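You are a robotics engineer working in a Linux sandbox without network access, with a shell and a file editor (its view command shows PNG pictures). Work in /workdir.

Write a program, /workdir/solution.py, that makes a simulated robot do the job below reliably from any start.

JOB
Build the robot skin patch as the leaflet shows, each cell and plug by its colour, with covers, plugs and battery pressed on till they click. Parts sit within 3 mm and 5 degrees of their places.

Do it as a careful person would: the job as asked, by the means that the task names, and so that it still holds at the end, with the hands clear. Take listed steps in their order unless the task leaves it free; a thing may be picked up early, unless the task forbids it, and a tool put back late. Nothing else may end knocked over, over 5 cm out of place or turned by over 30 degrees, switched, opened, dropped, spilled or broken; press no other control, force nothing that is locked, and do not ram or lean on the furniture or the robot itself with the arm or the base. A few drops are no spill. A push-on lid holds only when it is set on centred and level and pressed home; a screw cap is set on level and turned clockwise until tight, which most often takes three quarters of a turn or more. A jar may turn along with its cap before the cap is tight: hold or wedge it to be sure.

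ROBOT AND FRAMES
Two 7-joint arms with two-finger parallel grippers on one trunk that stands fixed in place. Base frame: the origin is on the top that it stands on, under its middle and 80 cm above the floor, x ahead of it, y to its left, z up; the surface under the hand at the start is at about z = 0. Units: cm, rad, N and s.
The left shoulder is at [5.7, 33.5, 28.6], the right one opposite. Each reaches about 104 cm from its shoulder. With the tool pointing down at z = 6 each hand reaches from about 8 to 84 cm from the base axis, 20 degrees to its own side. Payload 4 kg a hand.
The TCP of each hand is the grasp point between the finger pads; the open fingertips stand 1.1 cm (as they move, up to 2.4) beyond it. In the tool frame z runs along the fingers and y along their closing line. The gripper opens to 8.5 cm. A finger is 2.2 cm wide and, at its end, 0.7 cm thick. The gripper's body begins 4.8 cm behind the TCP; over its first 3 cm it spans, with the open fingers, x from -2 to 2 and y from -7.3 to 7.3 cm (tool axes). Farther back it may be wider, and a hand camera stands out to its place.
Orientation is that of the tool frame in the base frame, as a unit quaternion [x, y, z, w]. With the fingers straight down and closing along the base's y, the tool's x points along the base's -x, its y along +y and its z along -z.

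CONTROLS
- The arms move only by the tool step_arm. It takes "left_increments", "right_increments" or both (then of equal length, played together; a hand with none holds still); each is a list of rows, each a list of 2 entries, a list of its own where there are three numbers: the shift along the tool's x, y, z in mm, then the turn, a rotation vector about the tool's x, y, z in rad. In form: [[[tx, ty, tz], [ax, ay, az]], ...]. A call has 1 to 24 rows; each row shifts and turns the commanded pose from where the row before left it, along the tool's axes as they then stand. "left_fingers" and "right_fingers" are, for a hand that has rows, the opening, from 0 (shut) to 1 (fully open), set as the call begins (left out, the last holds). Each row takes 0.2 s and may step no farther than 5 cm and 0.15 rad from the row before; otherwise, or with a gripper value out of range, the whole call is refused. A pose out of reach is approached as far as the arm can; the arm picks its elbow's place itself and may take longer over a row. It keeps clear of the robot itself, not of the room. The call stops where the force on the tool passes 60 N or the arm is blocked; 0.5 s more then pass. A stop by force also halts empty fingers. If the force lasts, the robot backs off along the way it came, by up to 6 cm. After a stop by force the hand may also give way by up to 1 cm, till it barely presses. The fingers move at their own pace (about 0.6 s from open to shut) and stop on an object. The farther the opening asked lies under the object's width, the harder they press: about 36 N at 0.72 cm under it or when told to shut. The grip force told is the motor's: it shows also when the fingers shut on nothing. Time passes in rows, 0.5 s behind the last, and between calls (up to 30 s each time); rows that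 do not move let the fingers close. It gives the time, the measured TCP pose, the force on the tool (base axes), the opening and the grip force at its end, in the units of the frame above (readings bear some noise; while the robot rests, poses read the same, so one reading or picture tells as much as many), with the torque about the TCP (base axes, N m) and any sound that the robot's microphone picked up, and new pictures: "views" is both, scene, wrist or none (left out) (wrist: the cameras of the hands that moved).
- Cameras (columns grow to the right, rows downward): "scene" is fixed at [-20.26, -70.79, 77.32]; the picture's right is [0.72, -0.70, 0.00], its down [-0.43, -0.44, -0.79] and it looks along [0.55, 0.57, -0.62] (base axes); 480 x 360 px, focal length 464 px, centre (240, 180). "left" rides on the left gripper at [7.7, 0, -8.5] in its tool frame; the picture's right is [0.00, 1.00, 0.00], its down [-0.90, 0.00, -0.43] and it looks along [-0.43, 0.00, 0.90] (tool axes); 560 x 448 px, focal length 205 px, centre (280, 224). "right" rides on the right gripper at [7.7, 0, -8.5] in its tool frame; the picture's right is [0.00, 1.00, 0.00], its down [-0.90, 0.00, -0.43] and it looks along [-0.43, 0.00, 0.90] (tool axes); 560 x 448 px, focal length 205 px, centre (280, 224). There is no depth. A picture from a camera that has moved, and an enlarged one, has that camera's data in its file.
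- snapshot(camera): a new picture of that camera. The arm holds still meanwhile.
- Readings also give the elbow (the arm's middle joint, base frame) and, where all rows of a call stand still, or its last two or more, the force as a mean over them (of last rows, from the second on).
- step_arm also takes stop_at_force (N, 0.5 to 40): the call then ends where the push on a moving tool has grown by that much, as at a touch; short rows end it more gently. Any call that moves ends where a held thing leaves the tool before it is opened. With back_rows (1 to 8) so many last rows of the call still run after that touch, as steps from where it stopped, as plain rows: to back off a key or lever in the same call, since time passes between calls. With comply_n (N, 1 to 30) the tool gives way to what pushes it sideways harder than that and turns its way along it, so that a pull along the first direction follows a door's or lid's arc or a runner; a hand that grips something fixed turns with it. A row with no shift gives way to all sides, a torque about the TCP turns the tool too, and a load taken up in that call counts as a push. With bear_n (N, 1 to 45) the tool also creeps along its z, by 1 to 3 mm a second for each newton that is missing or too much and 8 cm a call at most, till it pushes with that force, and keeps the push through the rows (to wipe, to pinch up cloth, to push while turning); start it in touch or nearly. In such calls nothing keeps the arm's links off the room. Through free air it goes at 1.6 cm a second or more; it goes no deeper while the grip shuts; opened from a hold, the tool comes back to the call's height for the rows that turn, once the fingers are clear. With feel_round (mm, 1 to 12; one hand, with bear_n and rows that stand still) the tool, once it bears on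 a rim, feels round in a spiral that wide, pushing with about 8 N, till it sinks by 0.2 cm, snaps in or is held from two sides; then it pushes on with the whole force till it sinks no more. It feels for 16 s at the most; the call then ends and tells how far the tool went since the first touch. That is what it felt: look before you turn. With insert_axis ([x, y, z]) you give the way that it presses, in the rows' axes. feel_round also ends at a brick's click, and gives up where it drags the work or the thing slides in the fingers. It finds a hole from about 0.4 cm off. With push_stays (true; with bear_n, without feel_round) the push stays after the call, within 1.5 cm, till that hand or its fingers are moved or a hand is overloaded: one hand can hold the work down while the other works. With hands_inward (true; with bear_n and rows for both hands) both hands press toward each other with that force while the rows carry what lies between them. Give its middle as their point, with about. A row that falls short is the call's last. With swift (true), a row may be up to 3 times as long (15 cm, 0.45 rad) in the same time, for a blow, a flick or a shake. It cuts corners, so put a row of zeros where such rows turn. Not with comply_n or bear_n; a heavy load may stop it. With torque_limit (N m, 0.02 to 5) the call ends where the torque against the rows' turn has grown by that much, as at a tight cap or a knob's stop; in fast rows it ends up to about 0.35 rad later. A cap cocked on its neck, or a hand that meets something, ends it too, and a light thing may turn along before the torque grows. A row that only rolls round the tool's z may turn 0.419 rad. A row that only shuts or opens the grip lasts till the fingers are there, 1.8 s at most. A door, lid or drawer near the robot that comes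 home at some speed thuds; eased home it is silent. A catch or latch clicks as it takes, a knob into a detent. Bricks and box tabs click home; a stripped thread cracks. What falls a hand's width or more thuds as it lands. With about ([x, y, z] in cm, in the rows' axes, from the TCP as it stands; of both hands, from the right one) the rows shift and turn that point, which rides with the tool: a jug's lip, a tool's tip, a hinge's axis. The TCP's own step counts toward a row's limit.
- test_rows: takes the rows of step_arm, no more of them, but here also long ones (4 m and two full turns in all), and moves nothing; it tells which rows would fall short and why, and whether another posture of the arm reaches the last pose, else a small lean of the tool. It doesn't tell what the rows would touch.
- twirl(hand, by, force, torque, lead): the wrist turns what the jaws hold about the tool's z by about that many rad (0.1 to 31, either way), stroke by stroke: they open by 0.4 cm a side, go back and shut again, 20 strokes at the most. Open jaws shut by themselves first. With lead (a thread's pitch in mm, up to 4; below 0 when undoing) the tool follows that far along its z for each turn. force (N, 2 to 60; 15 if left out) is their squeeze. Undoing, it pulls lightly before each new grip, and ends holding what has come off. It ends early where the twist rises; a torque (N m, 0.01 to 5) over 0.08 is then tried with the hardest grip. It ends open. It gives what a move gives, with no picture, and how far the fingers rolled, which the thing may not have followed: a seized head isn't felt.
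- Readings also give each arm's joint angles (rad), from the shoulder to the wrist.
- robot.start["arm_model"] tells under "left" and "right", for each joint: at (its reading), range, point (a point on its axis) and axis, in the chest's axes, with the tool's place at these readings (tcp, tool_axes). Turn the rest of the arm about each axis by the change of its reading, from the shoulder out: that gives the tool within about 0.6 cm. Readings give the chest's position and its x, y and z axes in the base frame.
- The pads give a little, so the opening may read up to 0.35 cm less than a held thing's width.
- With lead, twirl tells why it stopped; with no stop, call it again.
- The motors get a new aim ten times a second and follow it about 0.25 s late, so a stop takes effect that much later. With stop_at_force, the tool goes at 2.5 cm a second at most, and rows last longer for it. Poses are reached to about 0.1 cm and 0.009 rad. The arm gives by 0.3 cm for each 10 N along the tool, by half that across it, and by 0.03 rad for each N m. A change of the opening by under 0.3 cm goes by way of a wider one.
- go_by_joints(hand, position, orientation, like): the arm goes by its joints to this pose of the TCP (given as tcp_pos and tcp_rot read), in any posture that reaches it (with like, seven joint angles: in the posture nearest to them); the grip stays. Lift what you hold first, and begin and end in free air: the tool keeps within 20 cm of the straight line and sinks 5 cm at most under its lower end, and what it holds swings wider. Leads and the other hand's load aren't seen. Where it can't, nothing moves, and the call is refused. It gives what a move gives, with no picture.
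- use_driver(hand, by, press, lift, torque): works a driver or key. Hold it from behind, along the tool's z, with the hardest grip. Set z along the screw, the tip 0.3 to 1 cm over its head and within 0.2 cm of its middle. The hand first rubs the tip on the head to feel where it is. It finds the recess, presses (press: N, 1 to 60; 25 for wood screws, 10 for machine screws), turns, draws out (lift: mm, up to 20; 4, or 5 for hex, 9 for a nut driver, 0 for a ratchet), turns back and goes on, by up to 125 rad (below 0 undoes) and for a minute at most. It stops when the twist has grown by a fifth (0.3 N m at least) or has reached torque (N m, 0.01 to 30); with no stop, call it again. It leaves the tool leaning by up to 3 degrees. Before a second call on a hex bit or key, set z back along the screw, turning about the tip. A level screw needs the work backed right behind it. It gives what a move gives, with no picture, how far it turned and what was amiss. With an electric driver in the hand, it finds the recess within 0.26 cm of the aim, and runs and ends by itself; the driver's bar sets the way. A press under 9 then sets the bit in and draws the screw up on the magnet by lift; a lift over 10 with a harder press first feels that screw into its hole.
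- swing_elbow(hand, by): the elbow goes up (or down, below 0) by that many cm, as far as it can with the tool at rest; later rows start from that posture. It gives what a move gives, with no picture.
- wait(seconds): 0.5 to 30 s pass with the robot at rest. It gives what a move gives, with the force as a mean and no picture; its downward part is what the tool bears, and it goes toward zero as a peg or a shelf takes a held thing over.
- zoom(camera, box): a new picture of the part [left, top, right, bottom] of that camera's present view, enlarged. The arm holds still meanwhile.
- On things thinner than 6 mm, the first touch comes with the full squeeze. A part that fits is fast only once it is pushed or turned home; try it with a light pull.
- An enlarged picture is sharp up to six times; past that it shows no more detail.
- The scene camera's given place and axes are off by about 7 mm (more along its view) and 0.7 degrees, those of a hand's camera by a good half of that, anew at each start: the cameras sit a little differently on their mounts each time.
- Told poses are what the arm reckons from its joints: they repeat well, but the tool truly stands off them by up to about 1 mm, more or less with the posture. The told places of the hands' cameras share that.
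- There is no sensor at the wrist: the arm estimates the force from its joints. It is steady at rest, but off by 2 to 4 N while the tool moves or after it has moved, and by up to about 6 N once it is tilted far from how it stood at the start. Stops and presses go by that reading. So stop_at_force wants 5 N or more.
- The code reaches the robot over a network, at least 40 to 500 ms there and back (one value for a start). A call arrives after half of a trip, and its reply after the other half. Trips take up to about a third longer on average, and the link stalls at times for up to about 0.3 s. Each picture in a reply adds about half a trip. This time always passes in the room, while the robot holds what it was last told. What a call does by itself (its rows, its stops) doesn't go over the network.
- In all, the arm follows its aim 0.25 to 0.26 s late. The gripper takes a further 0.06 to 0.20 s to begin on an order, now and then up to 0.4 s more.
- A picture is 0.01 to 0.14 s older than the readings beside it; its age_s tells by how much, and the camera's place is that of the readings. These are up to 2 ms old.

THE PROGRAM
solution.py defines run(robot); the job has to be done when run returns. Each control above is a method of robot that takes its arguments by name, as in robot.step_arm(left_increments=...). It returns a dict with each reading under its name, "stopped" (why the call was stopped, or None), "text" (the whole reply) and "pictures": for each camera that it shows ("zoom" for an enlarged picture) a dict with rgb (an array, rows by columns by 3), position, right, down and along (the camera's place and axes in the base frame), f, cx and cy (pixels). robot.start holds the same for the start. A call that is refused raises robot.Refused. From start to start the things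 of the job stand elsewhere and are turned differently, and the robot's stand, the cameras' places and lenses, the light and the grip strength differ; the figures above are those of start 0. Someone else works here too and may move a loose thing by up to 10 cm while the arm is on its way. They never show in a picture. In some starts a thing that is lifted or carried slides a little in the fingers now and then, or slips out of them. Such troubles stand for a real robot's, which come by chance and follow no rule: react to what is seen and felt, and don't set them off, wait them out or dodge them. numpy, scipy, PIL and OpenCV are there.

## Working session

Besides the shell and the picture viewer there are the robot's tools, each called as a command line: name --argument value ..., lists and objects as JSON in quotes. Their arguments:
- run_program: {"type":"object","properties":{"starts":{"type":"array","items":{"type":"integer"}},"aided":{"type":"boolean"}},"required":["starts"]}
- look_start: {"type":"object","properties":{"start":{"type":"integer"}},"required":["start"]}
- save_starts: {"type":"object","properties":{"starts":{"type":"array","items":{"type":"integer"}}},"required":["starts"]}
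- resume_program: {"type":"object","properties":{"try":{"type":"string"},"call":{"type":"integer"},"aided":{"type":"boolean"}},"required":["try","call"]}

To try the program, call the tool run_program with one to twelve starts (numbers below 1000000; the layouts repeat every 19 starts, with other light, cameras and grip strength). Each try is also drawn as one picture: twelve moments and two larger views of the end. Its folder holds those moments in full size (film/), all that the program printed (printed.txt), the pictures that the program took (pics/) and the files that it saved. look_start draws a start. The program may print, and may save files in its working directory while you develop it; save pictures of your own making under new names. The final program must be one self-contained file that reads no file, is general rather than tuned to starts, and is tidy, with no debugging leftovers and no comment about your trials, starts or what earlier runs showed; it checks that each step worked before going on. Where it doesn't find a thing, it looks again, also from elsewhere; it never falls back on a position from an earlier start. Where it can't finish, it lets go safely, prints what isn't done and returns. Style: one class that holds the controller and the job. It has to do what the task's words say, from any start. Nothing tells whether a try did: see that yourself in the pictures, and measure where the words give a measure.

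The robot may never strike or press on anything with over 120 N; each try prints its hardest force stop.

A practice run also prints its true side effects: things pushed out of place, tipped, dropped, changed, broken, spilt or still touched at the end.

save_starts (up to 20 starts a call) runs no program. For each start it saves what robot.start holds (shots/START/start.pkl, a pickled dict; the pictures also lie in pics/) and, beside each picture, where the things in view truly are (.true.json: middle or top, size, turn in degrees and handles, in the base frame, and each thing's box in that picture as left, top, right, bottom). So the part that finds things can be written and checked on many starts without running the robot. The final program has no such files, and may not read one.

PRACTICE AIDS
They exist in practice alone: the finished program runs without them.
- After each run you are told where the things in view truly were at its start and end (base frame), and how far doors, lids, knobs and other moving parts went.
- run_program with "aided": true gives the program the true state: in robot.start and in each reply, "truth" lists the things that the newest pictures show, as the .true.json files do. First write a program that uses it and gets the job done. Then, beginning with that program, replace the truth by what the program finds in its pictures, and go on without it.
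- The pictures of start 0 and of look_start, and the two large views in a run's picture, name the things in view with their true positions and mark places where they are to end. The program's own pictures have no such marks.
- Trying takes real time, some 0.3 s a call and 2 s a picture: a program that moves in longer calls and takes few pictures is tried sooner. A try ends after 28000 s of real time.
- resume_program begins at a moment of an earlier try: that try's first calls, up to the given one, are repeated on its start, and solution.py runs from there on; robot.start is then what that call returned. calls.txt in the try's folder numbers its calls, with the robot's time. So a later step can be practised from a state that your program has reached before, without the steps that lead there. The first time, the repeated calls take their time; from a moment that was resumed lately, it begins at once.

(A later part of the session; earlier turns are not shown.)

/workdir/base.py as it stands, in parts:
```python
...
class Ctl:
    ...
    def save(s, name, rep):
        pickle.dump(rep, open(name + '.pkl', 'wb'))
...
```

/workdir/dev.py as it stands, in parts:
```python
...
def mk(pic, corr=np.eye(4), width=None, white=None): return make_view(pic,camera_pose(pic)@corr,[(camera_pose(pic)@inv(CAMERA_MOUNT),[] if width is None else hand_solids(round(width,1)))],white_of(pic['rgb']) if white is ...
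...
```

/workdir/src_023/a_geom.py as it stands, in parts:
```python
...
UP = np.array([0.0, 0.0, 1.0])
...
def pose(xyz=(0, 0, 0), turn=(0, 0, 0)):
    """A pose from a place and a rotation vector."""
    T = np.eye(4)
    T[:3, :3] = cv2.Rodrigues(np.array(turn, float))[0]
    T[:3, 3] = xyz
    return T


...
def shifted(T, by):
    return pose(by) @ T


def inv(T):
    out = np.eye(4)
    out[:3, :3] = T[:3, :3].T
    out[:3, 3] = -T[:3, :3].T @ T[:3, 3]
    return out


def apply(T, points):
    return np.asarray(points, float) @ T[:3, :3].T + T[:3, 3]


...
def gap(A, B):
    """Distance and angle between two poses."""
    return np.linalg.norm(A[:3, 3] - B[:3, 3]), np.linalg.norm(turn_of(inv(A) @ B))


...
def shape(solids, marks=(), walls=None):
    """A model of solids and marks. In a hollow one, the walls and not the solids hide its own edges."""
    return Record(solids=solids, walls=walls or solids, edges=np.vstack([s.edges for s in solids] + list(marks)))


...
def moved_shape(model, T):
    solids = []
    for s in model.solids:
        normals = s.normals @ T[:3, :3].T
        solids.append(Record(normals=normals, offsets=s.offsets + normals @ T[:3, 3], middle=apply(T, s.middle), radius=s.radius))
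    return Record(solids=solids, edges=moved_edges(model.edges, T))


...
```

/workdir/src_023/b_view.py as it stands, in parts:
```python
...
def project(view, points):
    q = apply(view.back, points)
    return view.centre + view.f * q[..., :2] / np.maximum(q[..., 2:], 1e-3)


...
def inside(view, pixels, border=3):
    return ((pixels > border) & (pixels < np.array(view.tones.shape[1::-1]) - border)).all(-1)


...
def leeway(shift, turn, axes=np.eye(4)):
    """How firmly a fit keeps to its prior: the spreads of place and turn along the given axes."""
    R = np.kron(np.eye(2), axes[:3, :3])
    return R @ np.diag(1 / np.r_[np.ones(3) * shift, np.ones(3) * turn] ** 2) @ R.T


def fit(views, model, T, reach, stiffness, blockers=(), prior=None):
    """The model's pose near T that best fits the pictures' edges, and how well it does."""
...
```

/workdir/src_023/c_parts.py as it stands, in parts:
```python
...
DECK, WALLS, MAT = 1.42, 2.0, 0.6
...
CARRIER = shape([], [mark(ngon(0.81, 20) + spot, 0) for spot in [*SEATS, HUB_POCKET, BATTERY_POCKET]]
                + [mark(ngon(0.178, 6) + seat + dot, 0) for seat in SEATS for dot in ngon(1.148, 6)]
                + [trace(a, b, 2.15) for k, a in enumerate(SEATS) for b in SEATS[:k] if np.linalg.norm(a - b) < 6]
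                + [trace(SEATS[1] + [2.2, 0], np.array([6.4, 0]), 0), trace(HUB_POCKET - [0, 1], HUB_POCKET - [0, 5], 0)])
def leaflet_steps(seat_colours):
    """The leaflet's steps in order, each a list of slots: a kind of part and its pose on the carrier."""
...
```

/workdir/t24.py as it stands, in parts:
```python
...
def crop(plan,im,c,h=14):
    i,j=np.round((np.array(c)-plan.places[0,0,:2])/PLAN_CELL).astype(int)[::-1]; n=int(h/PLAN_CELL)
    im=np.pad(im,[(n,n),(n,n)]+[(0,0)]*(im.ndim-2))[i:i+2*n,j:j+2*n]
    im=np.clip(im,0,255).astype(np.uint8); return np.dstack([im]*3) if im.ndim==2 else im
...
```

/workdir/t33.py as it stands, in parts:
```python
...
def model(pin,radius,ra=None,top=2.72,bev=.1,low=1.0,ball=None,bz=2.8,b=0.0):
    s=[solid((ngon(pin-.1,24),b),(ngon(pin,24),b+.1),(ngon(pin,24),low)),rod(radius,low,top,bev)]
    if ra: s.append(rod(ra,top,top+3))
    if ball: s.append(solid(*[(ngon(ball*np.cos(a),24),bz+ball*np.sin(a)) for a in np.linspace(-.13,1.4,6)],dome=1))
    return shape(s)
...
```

```bash
cd /workdir && export OMP_NUM_THREADS=1 && cat > meas.py <<'E'
"""measure hub, plugs and battery in the last two pictures of a run, against their places on the carrier"""
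from dev import *
import json,os,glob
from PIL import Image
def load(p):
    d=json.load(open(p[:-4]+'.json')); d={k:np.array(v) if isinstance(v,list) else v for k,v in d.items()}; d['rgb']=np.array(Image.open(p).convert('RGB')); return d
def zooms(r): return sorted(glob.glob(f'runs/{r}/pics/*_zoom.png'),key=lambda p:int(os.path.basename(p).split('_')[0]))
def one(a):
    r,(x,y,yaw)=a; Z=zooms(r); views=[mk(load(p),width=None) for p in Z[-2:]]
    slots=[s for st in leaflet_steps(['green']*7) for s in st][7:]
    def asm(without=()):
        ms=[CARRIER]+[moved_shape(s.kind.model,s.pose) for s in slots if not any(s is w for w in without)]
        return Record(walls=[s for m in ms for s in m.solids],edges=np.vstack([m.edges for m in ms]))
    C=pose([x,y,DECK],[0,0,np.radians(yaw)]); out=[]
    Cs=[]
    for v in views:
        T,s=max((fit([v],asm(),shifted(C,[dx,dy,0]),.8,leeway(1,.03)) for dx in(-.4,0,.4) for dy in (-.4,0,.4)),key=lambda f:f[1]); Cs.append(T)
    for s in slots[7:]:
        vs=[]
        for v,T in zip(views,Cs):
            T,_=fit([v],asm([s]),T,.15,leeway(1,.03),[(T@s.pose,s.kind.model.solids)]); P=C@inv(T)@v.pose
            vs.append(Record(**{**vars(v),'pose':P,'back':inv(P),'eye':P[:3,3]}))
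        G=C@s.pose; others=[(C@q.pose,q.kind.model.solids) for q in slots if q is not s]
        T,sc=max((fit(vs,s.kind.model,shifted(G,dz*UP),.35,leeway(.6,.1),others) for dz in (0,.25,.5)),key=lambda f:f[1]); D=inv(G)@T
        ang=np.degrees(np.arccos(min(D[2,2],1))) if s.kind.order>6 else np.degrees(gap(G,T)[1])
        d=apply(D,s.kind.middle)-s.kind.middle
        out.append(f"{s.kind.name.split()[0]} xy{10*np.hypot(*d[:2]):.1f} z{10*d[2]:+.1f} a{ang:.1f} s{sc:.2f}")
    return r+' '+' | '.join(out)
if __name__=='__main__':
    from multiprocessing import Pool
    K={115:(26.3,.4,1),116:(27.3,-4.4,-96),117:(23.8,-12.4,-95),118:(30.4,-7.3,-86),119:(25.9,-5.8,-175),120:(28.9,1.9,-86),121:(28,1.4,-1),122:(31,0,-90),123:(25.5,.8,-165),124:(21.1,-7.6,-95),125:(23.2,-3.5,-87),126:(31,.4,-91)}
    with Pool(2) as p:
        for o in p.imap(one,[(f'023_start{k}',v) for k,v in K.items()]): print(o,flush=True)
E
python meas.py
cat > seq.py <<'E'
from meas import *
for r in sys.argv[1:]:
    s=''
    for p in zooms(r):
        d=json.load(open(p[:-4]+'.json')); s+=f"{d['f']:.0f}/{d['position'][2]:.0f} "
    print(r,len(zooms(r)),s)
E
mv seq.py seqz.py; python seqz.py 023_start123
```

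```text
023_start115 hub xy0.2 z-0.6 a2.2 s0.77 | red xy0.7 z+0.8 a0.3 s0.56 | yellow xy0.4 z+0.7 a1.8 s0.50 | black xy0.3 z+0.2 a0.6 s0.61 | battery xy0.7 z+0.5 a0.7 s0.65
023_start116 hub xy0.3 z+0.0 a2.2 s0.74 | red xy0.9 z+1.2 a0.2 s0.55 | yellow xy0.5 z+1.3 a0.3 s0.54 | black xy0.3 z+1.2 a0.4 s0.63 | battery xy0.5 z+1.0 a2.0 s0.64
023_start117 hub xy0.2 z-0.6 a0.6 s0.77 | red xy0.7 z+0.6 a1.6 s0.64 | yellow xy0.4 z+0.6 a2.8 s0.62 | black xy0.4 z+0.3 a0.7 s0.66 | battery xy0.6 z+0.5 a0.5 s0.64
023_start118 hub xy0.1 z-0.8 a1.2 s0.77 | red xy0.8 z+1.0 a1.7 s0.56 | yellow xy0.3 z+0.6 a0.8 s0.51 | black xy0.3 z+0.5 a0.6 s0.59 | battery xy0.4 z+0.6 a1.2 s0.59
023_start119 hub xy0.5 z-1.0 a2.2 s0.66 | red xy0.4 z+0.4 a2.3 s0.62 | yellow xy0.3 z+0.4 a1.9 s0.54 | black xy1.0 z-1.3 a0.4 s0.65 | battery xy0.3 z-0.3 a3.1 s0.62
023_start120 hub xy0.3 z-0.5 a1.3 s0.73 | red xy0.7 z+0.9 a1.5 s0.50 | yellow xy0.2 z+1.2 a1.1 s0.49 | black xy0.3 z+0.4 a0.2 s0.62 | battery xy0.3 z+0.7 a1.7 s0.60
023_start121 hub xy0.2 z-0.5 a2.0 s0.78 | red xy0.6 z+0.8 a0.8 s0.56 | yellow xy0.1 z+0.5 a1.4 s0.53 | black xy0.1 z+0.2 a0.4 s0.60 | battery xy0.6 z+0.5 a1.1 s0.65
023_start122 hub xy0.7 z+0.8 a2.1 s0.69 | red xy0.7 z+1.0 a1.3 s0.49 | yellow xy0.5 z+0.9 a0.8 s0.44 | black xy0.2 z+1.1 a0.3 s0.54 | battery xy0.5 z+0.1 a1.2 s0.60
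023_start123 hub xy0.2 z-0.3 a0.6 s0.69 | red xy0.3 z+0.4 a1.4 s0.66 | yellow xy0.6 z+0.5 a3.0 s0.57 | black xy0.6 z+0.1 a1.3 s0.68 | battery xy0.2 z-0.3 a1.2 s0.60
023_start124 hub xy0.3 z-1.1 a0.7 s0.66 | red xy1.2 z+0.6 a0.5 s0.59 | yellow xy0.5 z+0.6 a1.4 s0.60 | black xy0.0 z+1.5 a0.5 s0.61 | battery xy0.4 z+0.7 a1.1 s0.59
023_start125 hub xy0.3 z-0.7 a2.2 s0.67 | red xy1.1 z+1.0 a1.0 s0.50 | yellow xy0.3 z+1.5 a1.2 s0.44 | black xy0.2 z+0.7 a0.2 s0.52 | battery xy0.5 z+0.5 a1.2 s0.56
023_start126 hub xy1.0 z+1.1 a2.6 s0.67 | red xy0.8 z+1.1 a0.9 s0.44 | yellow xy0.6 z+1.3 a1.1 s0.40 | black xy0.3 z+0.9 a0.1 s0.53 | battery xy0.6 z+0.4 a1.4 s0.59
023_start123 148 328/32 328/26 328/26 328/26 328/32 328/32 328/32 328/32 328/32 328/33 328/26 328/26 328/26 328/32 328/32 328/32 328/33 328/32 572/16 572/16 923/17 756/18 419/18 757/14 457/20 579/16 574/16 924/17 756/18 417/18 757/14 454/20 577/19 576/19 929/17 756/18 419/18 762/14 457/20 576/19 574/19 922/17 756/18 416/18 759/14 458/20 575/16 575/16 930/17 756/18 418/18 760/14 457/20 578/19 573/19 926/17 756/18 418/18 762/14 463/20 576/19 575/19 924/17 756/18 416/18 755/14 457/20 431/24 430/24 505/19 507/19 724/15 586/16 382/16 583/13 503/19 506/19 738/16 586/17 393/17 584/15 505/16 507/16 723/15 586/16 382/16 585/13 506/19 507/19 743/16 586/17 392/17 582/15 507/16 507/16 728/15 586/16 381/16 596/14 506/19 507/19 737/16 586/17 391/17 588/15 503/19 504/19 758/15 625/18 410/18 623/16 353/13 354/13 462/15 379/15 401/15 380/12 430/17 431/21 431/23 651/17 652/17 1104/15 954/17 406/17 959/14 650/17 650/17 1096/15 954/17 404/17 948/14 654/17 650/17 1122/16 948/18 420/18 946/15 432/20 431/23 489/16 490/16 696/14 577/18 403/18 572/14 421/21 420/21 
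```

```bash
cd /workdir && export OMP_NUM_THREADS=1 && cat > seqz.py <<'E'
from meas import *
for r in sys.argv[1:]:
    Z=zooms(r); D=[json.load(open(p[:-4]+'.json')) for p in Z]
    wide=[(i,round(d['f']),round(d['position'][2])) for i,d in enumerate(D) if i>17 and d['position'][2]>24.5]
    print(r,len(Z),wide)
E
python seqz.py 023_start{115..126}
```

```text
023_start115 170 [(21, 375, 30), (22, 376, 30), (36, 377, 30), (37, 376, 30), (42, 375, 30), (43, 376, 30)]
023_start116 164 [(42, 359, 30), (43, 360, 30), (125, 378, 30), (126, 377, 30)]
023_start117 152 []
023_start118 153 [(35, 374, 30), (36, 373, 30)]
023_start119 158 [(56, 366, 30), (57, 368, 30)]
023_start120 171 [(151, 340, 30), (152, 340, 30), (156, 368, 30), (157, 368, 30), (161, 369, 30), (162, 369, 30)]
023_start121 151 []
023_start122 157 [(56, 364, 30), (57, 364, 30)]
023_start123 148 []
023_start124 156 []
023_start125 149 []
023_start126 152 []
```

```bash
cd /workdir && export OMP_NUM_THREADS=1 && cat > strip.py <<'E'
from meas import *
from PIL import ImageDraw
rows=[a.split(':') for a in sys.argv[2:]]; W,H=240,192; n=7
im=Image.new('RGB',(n*W,H*len(rows)))
for k,(r,i) in enumerate(rows):
    Z=zooms('023_start'+r)
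    for j,q in enumerate(range(int(i)-n+2,int(i)+2)):
        a=Image.open(Z[q]).convert('RGB').resize((W,H),Image.LANCZOS); ImageDraw.Draw(a).text((4,4),f'{r}:{q}',fill=(255,0,255)); im.paste(a,(j*W,k*H))
im.save(sys.argv[1])
E
python strip.py v1.png 115:21 115:36 115:42 116:42 116:125 118:35; python strip.py v2.png 119:56 120:151 120:156 120:161 120:168 122:56
```

```text
(no output)
```

View /workdir/v1.png

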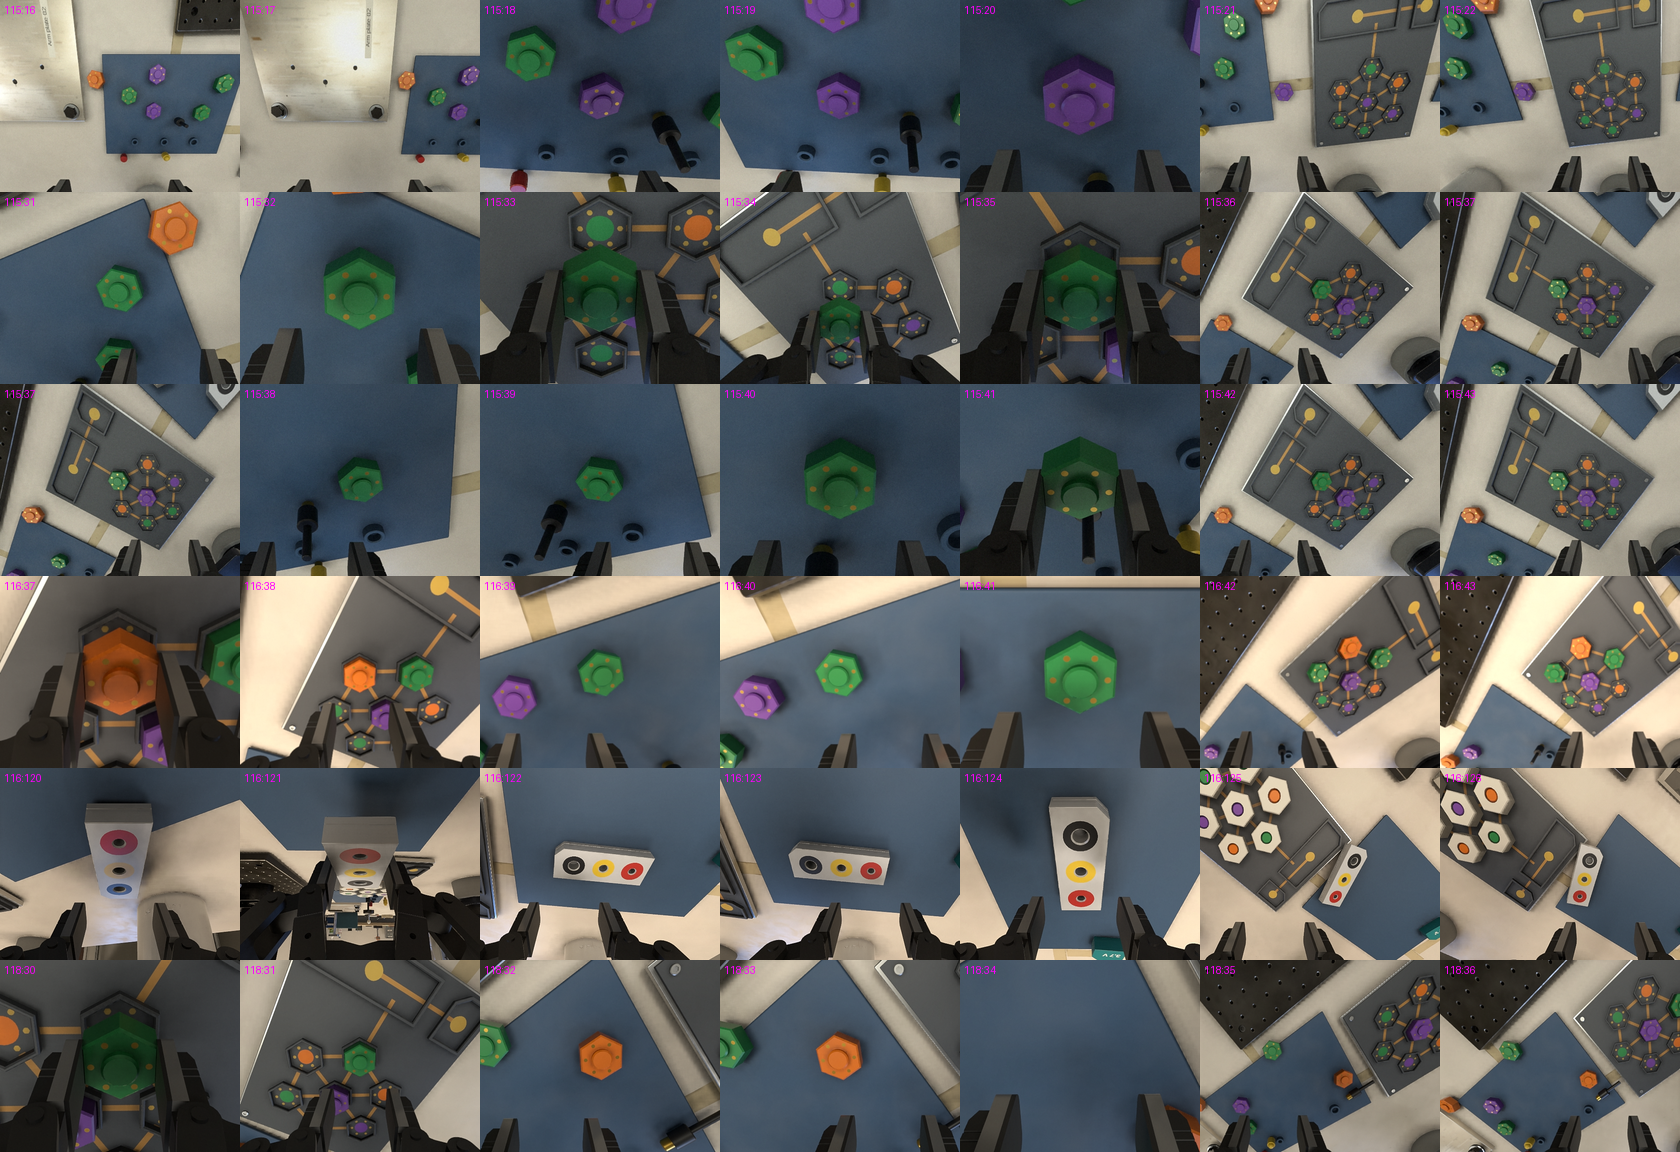

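View /workdir/v2.png

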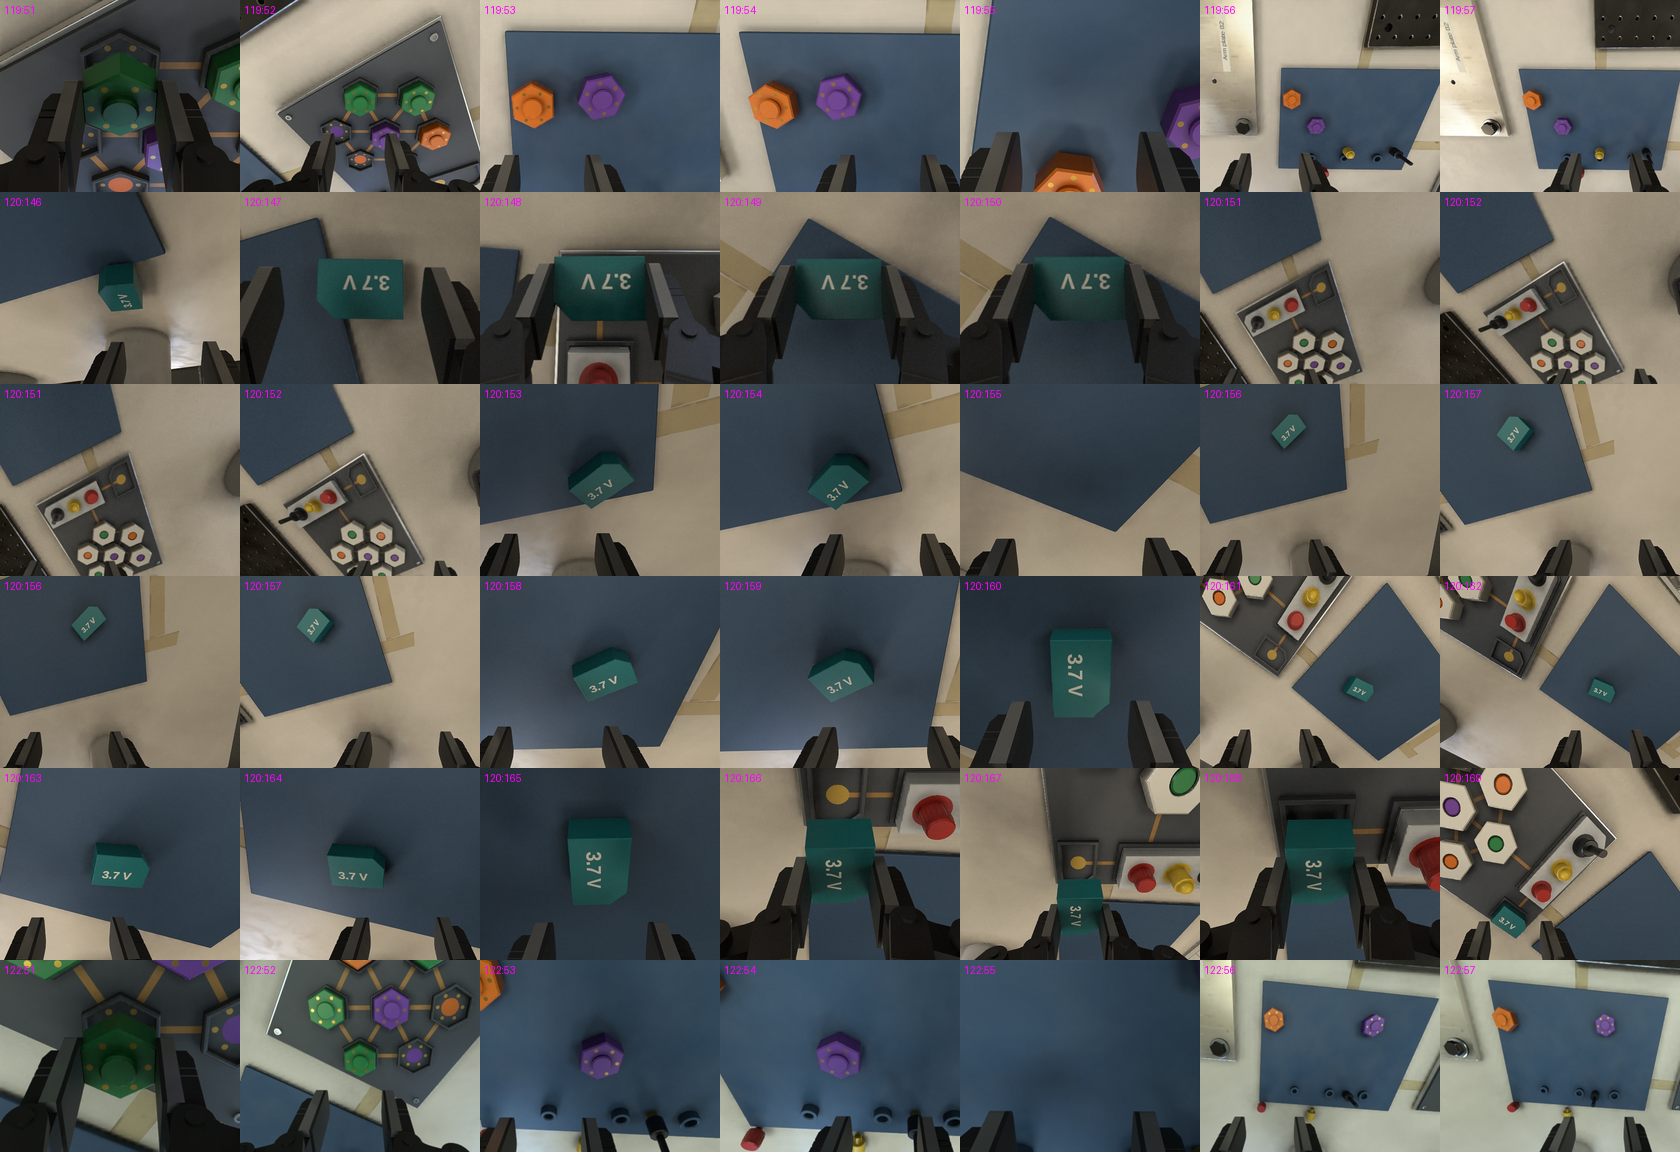

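```bash
cd /workdir && python - <<'E'
import glob
from PIL import Image,ImageDraw
im=Image.new('RGB',(3*560,3*420))
for k,r in enumerate((118,120,124)):
    F=sorted(glob.glob(f'runs/023_start{r}/film/*.png'))[-3:]
    for j,p in enumerate(F):
        a=Image.open(p).convert('RGB'); w,h=a.size
        a=a.crop((w*.25,h*.25,w*.75,h*.75)).resize((560,420),Image.LANCZOS); ImageDraw.Draw(a).text((4,4),f'{r} {p[-12:]} {w}x{h}',fill=(255,0,255)); im.paste(a,(j*560,k*420))
im.save('v.png')
E
```

```text
(no output)
```

View /workdir/v.png

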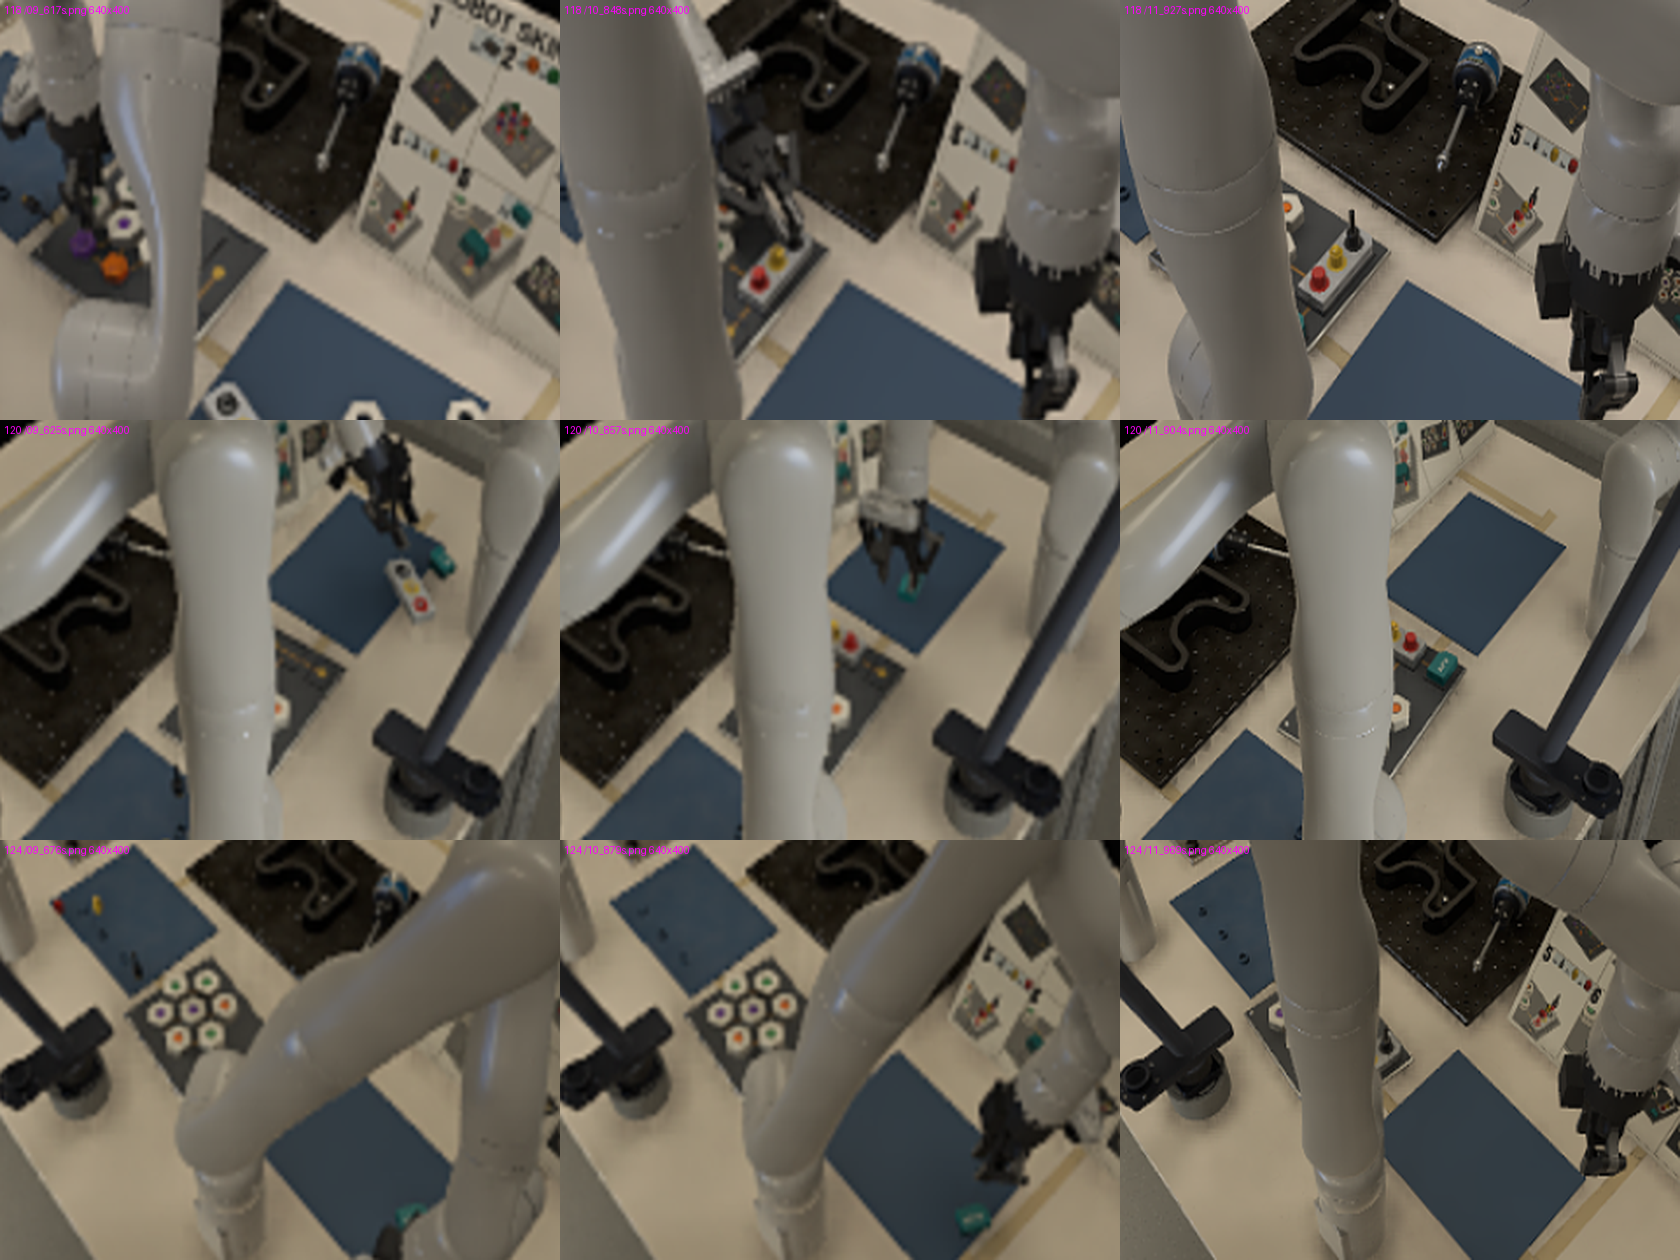

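```bash
cd /workdir && export OMP_NUM_THREADS=1 && cat > t39.py <<'E'
from meas import *
from PIL import ImageDraw
im=Image.new('RGB',(3*560,2*448))
for k,(r,C,pts) in enumerate((('023_start118',(30.4,-7.3,-86),[[25.1,-.9,3.2]]),('023_start120',(28.9,1.9,-86),[[23.6,8.3,3.2],[28.3,11.4,3.2]]))):
    Z=zooms(r); good=[]
    for i in range(105,len(Z)):
        d=load(Z[i]); v=mk(d,width=8.5)
        n=sum(bool(inside(v,project(v,np.array([p])),15).all()) for p in pts)
        if n: good.append((n,i))
    print(r,good)
    for j,(n,i) in enumerate(sorted(good)[::-1][:3]):
        a=Image.open(Z[i]).convert('RGB').resize((560,448)); v=mk(load(Z[i])); D=ImageDraw.Draw(a); D.text((4,4),f'{r}:{i}',fill=(255,0,255))
        for p in project(v,np.array(pts))*560/v.tones.shape[1]: D.ellipse([*(p-3),*(p+3)],outline=(255,0,255))
        im.paste(a,(j*560,k*448))
im.save('v.png')
E
python t39.py
```

```text
023_start118 [(1, 107), (1, 108), (1, 109), (1, 114)]
023_start120 [(1, 106), (2, 107), (1, 108), (1, 113), (1, 118), (1, 119), (1, 121), (1, 127), (1, 128), (2, 129), (1, 135), (1, 151), (1, 152)]
```

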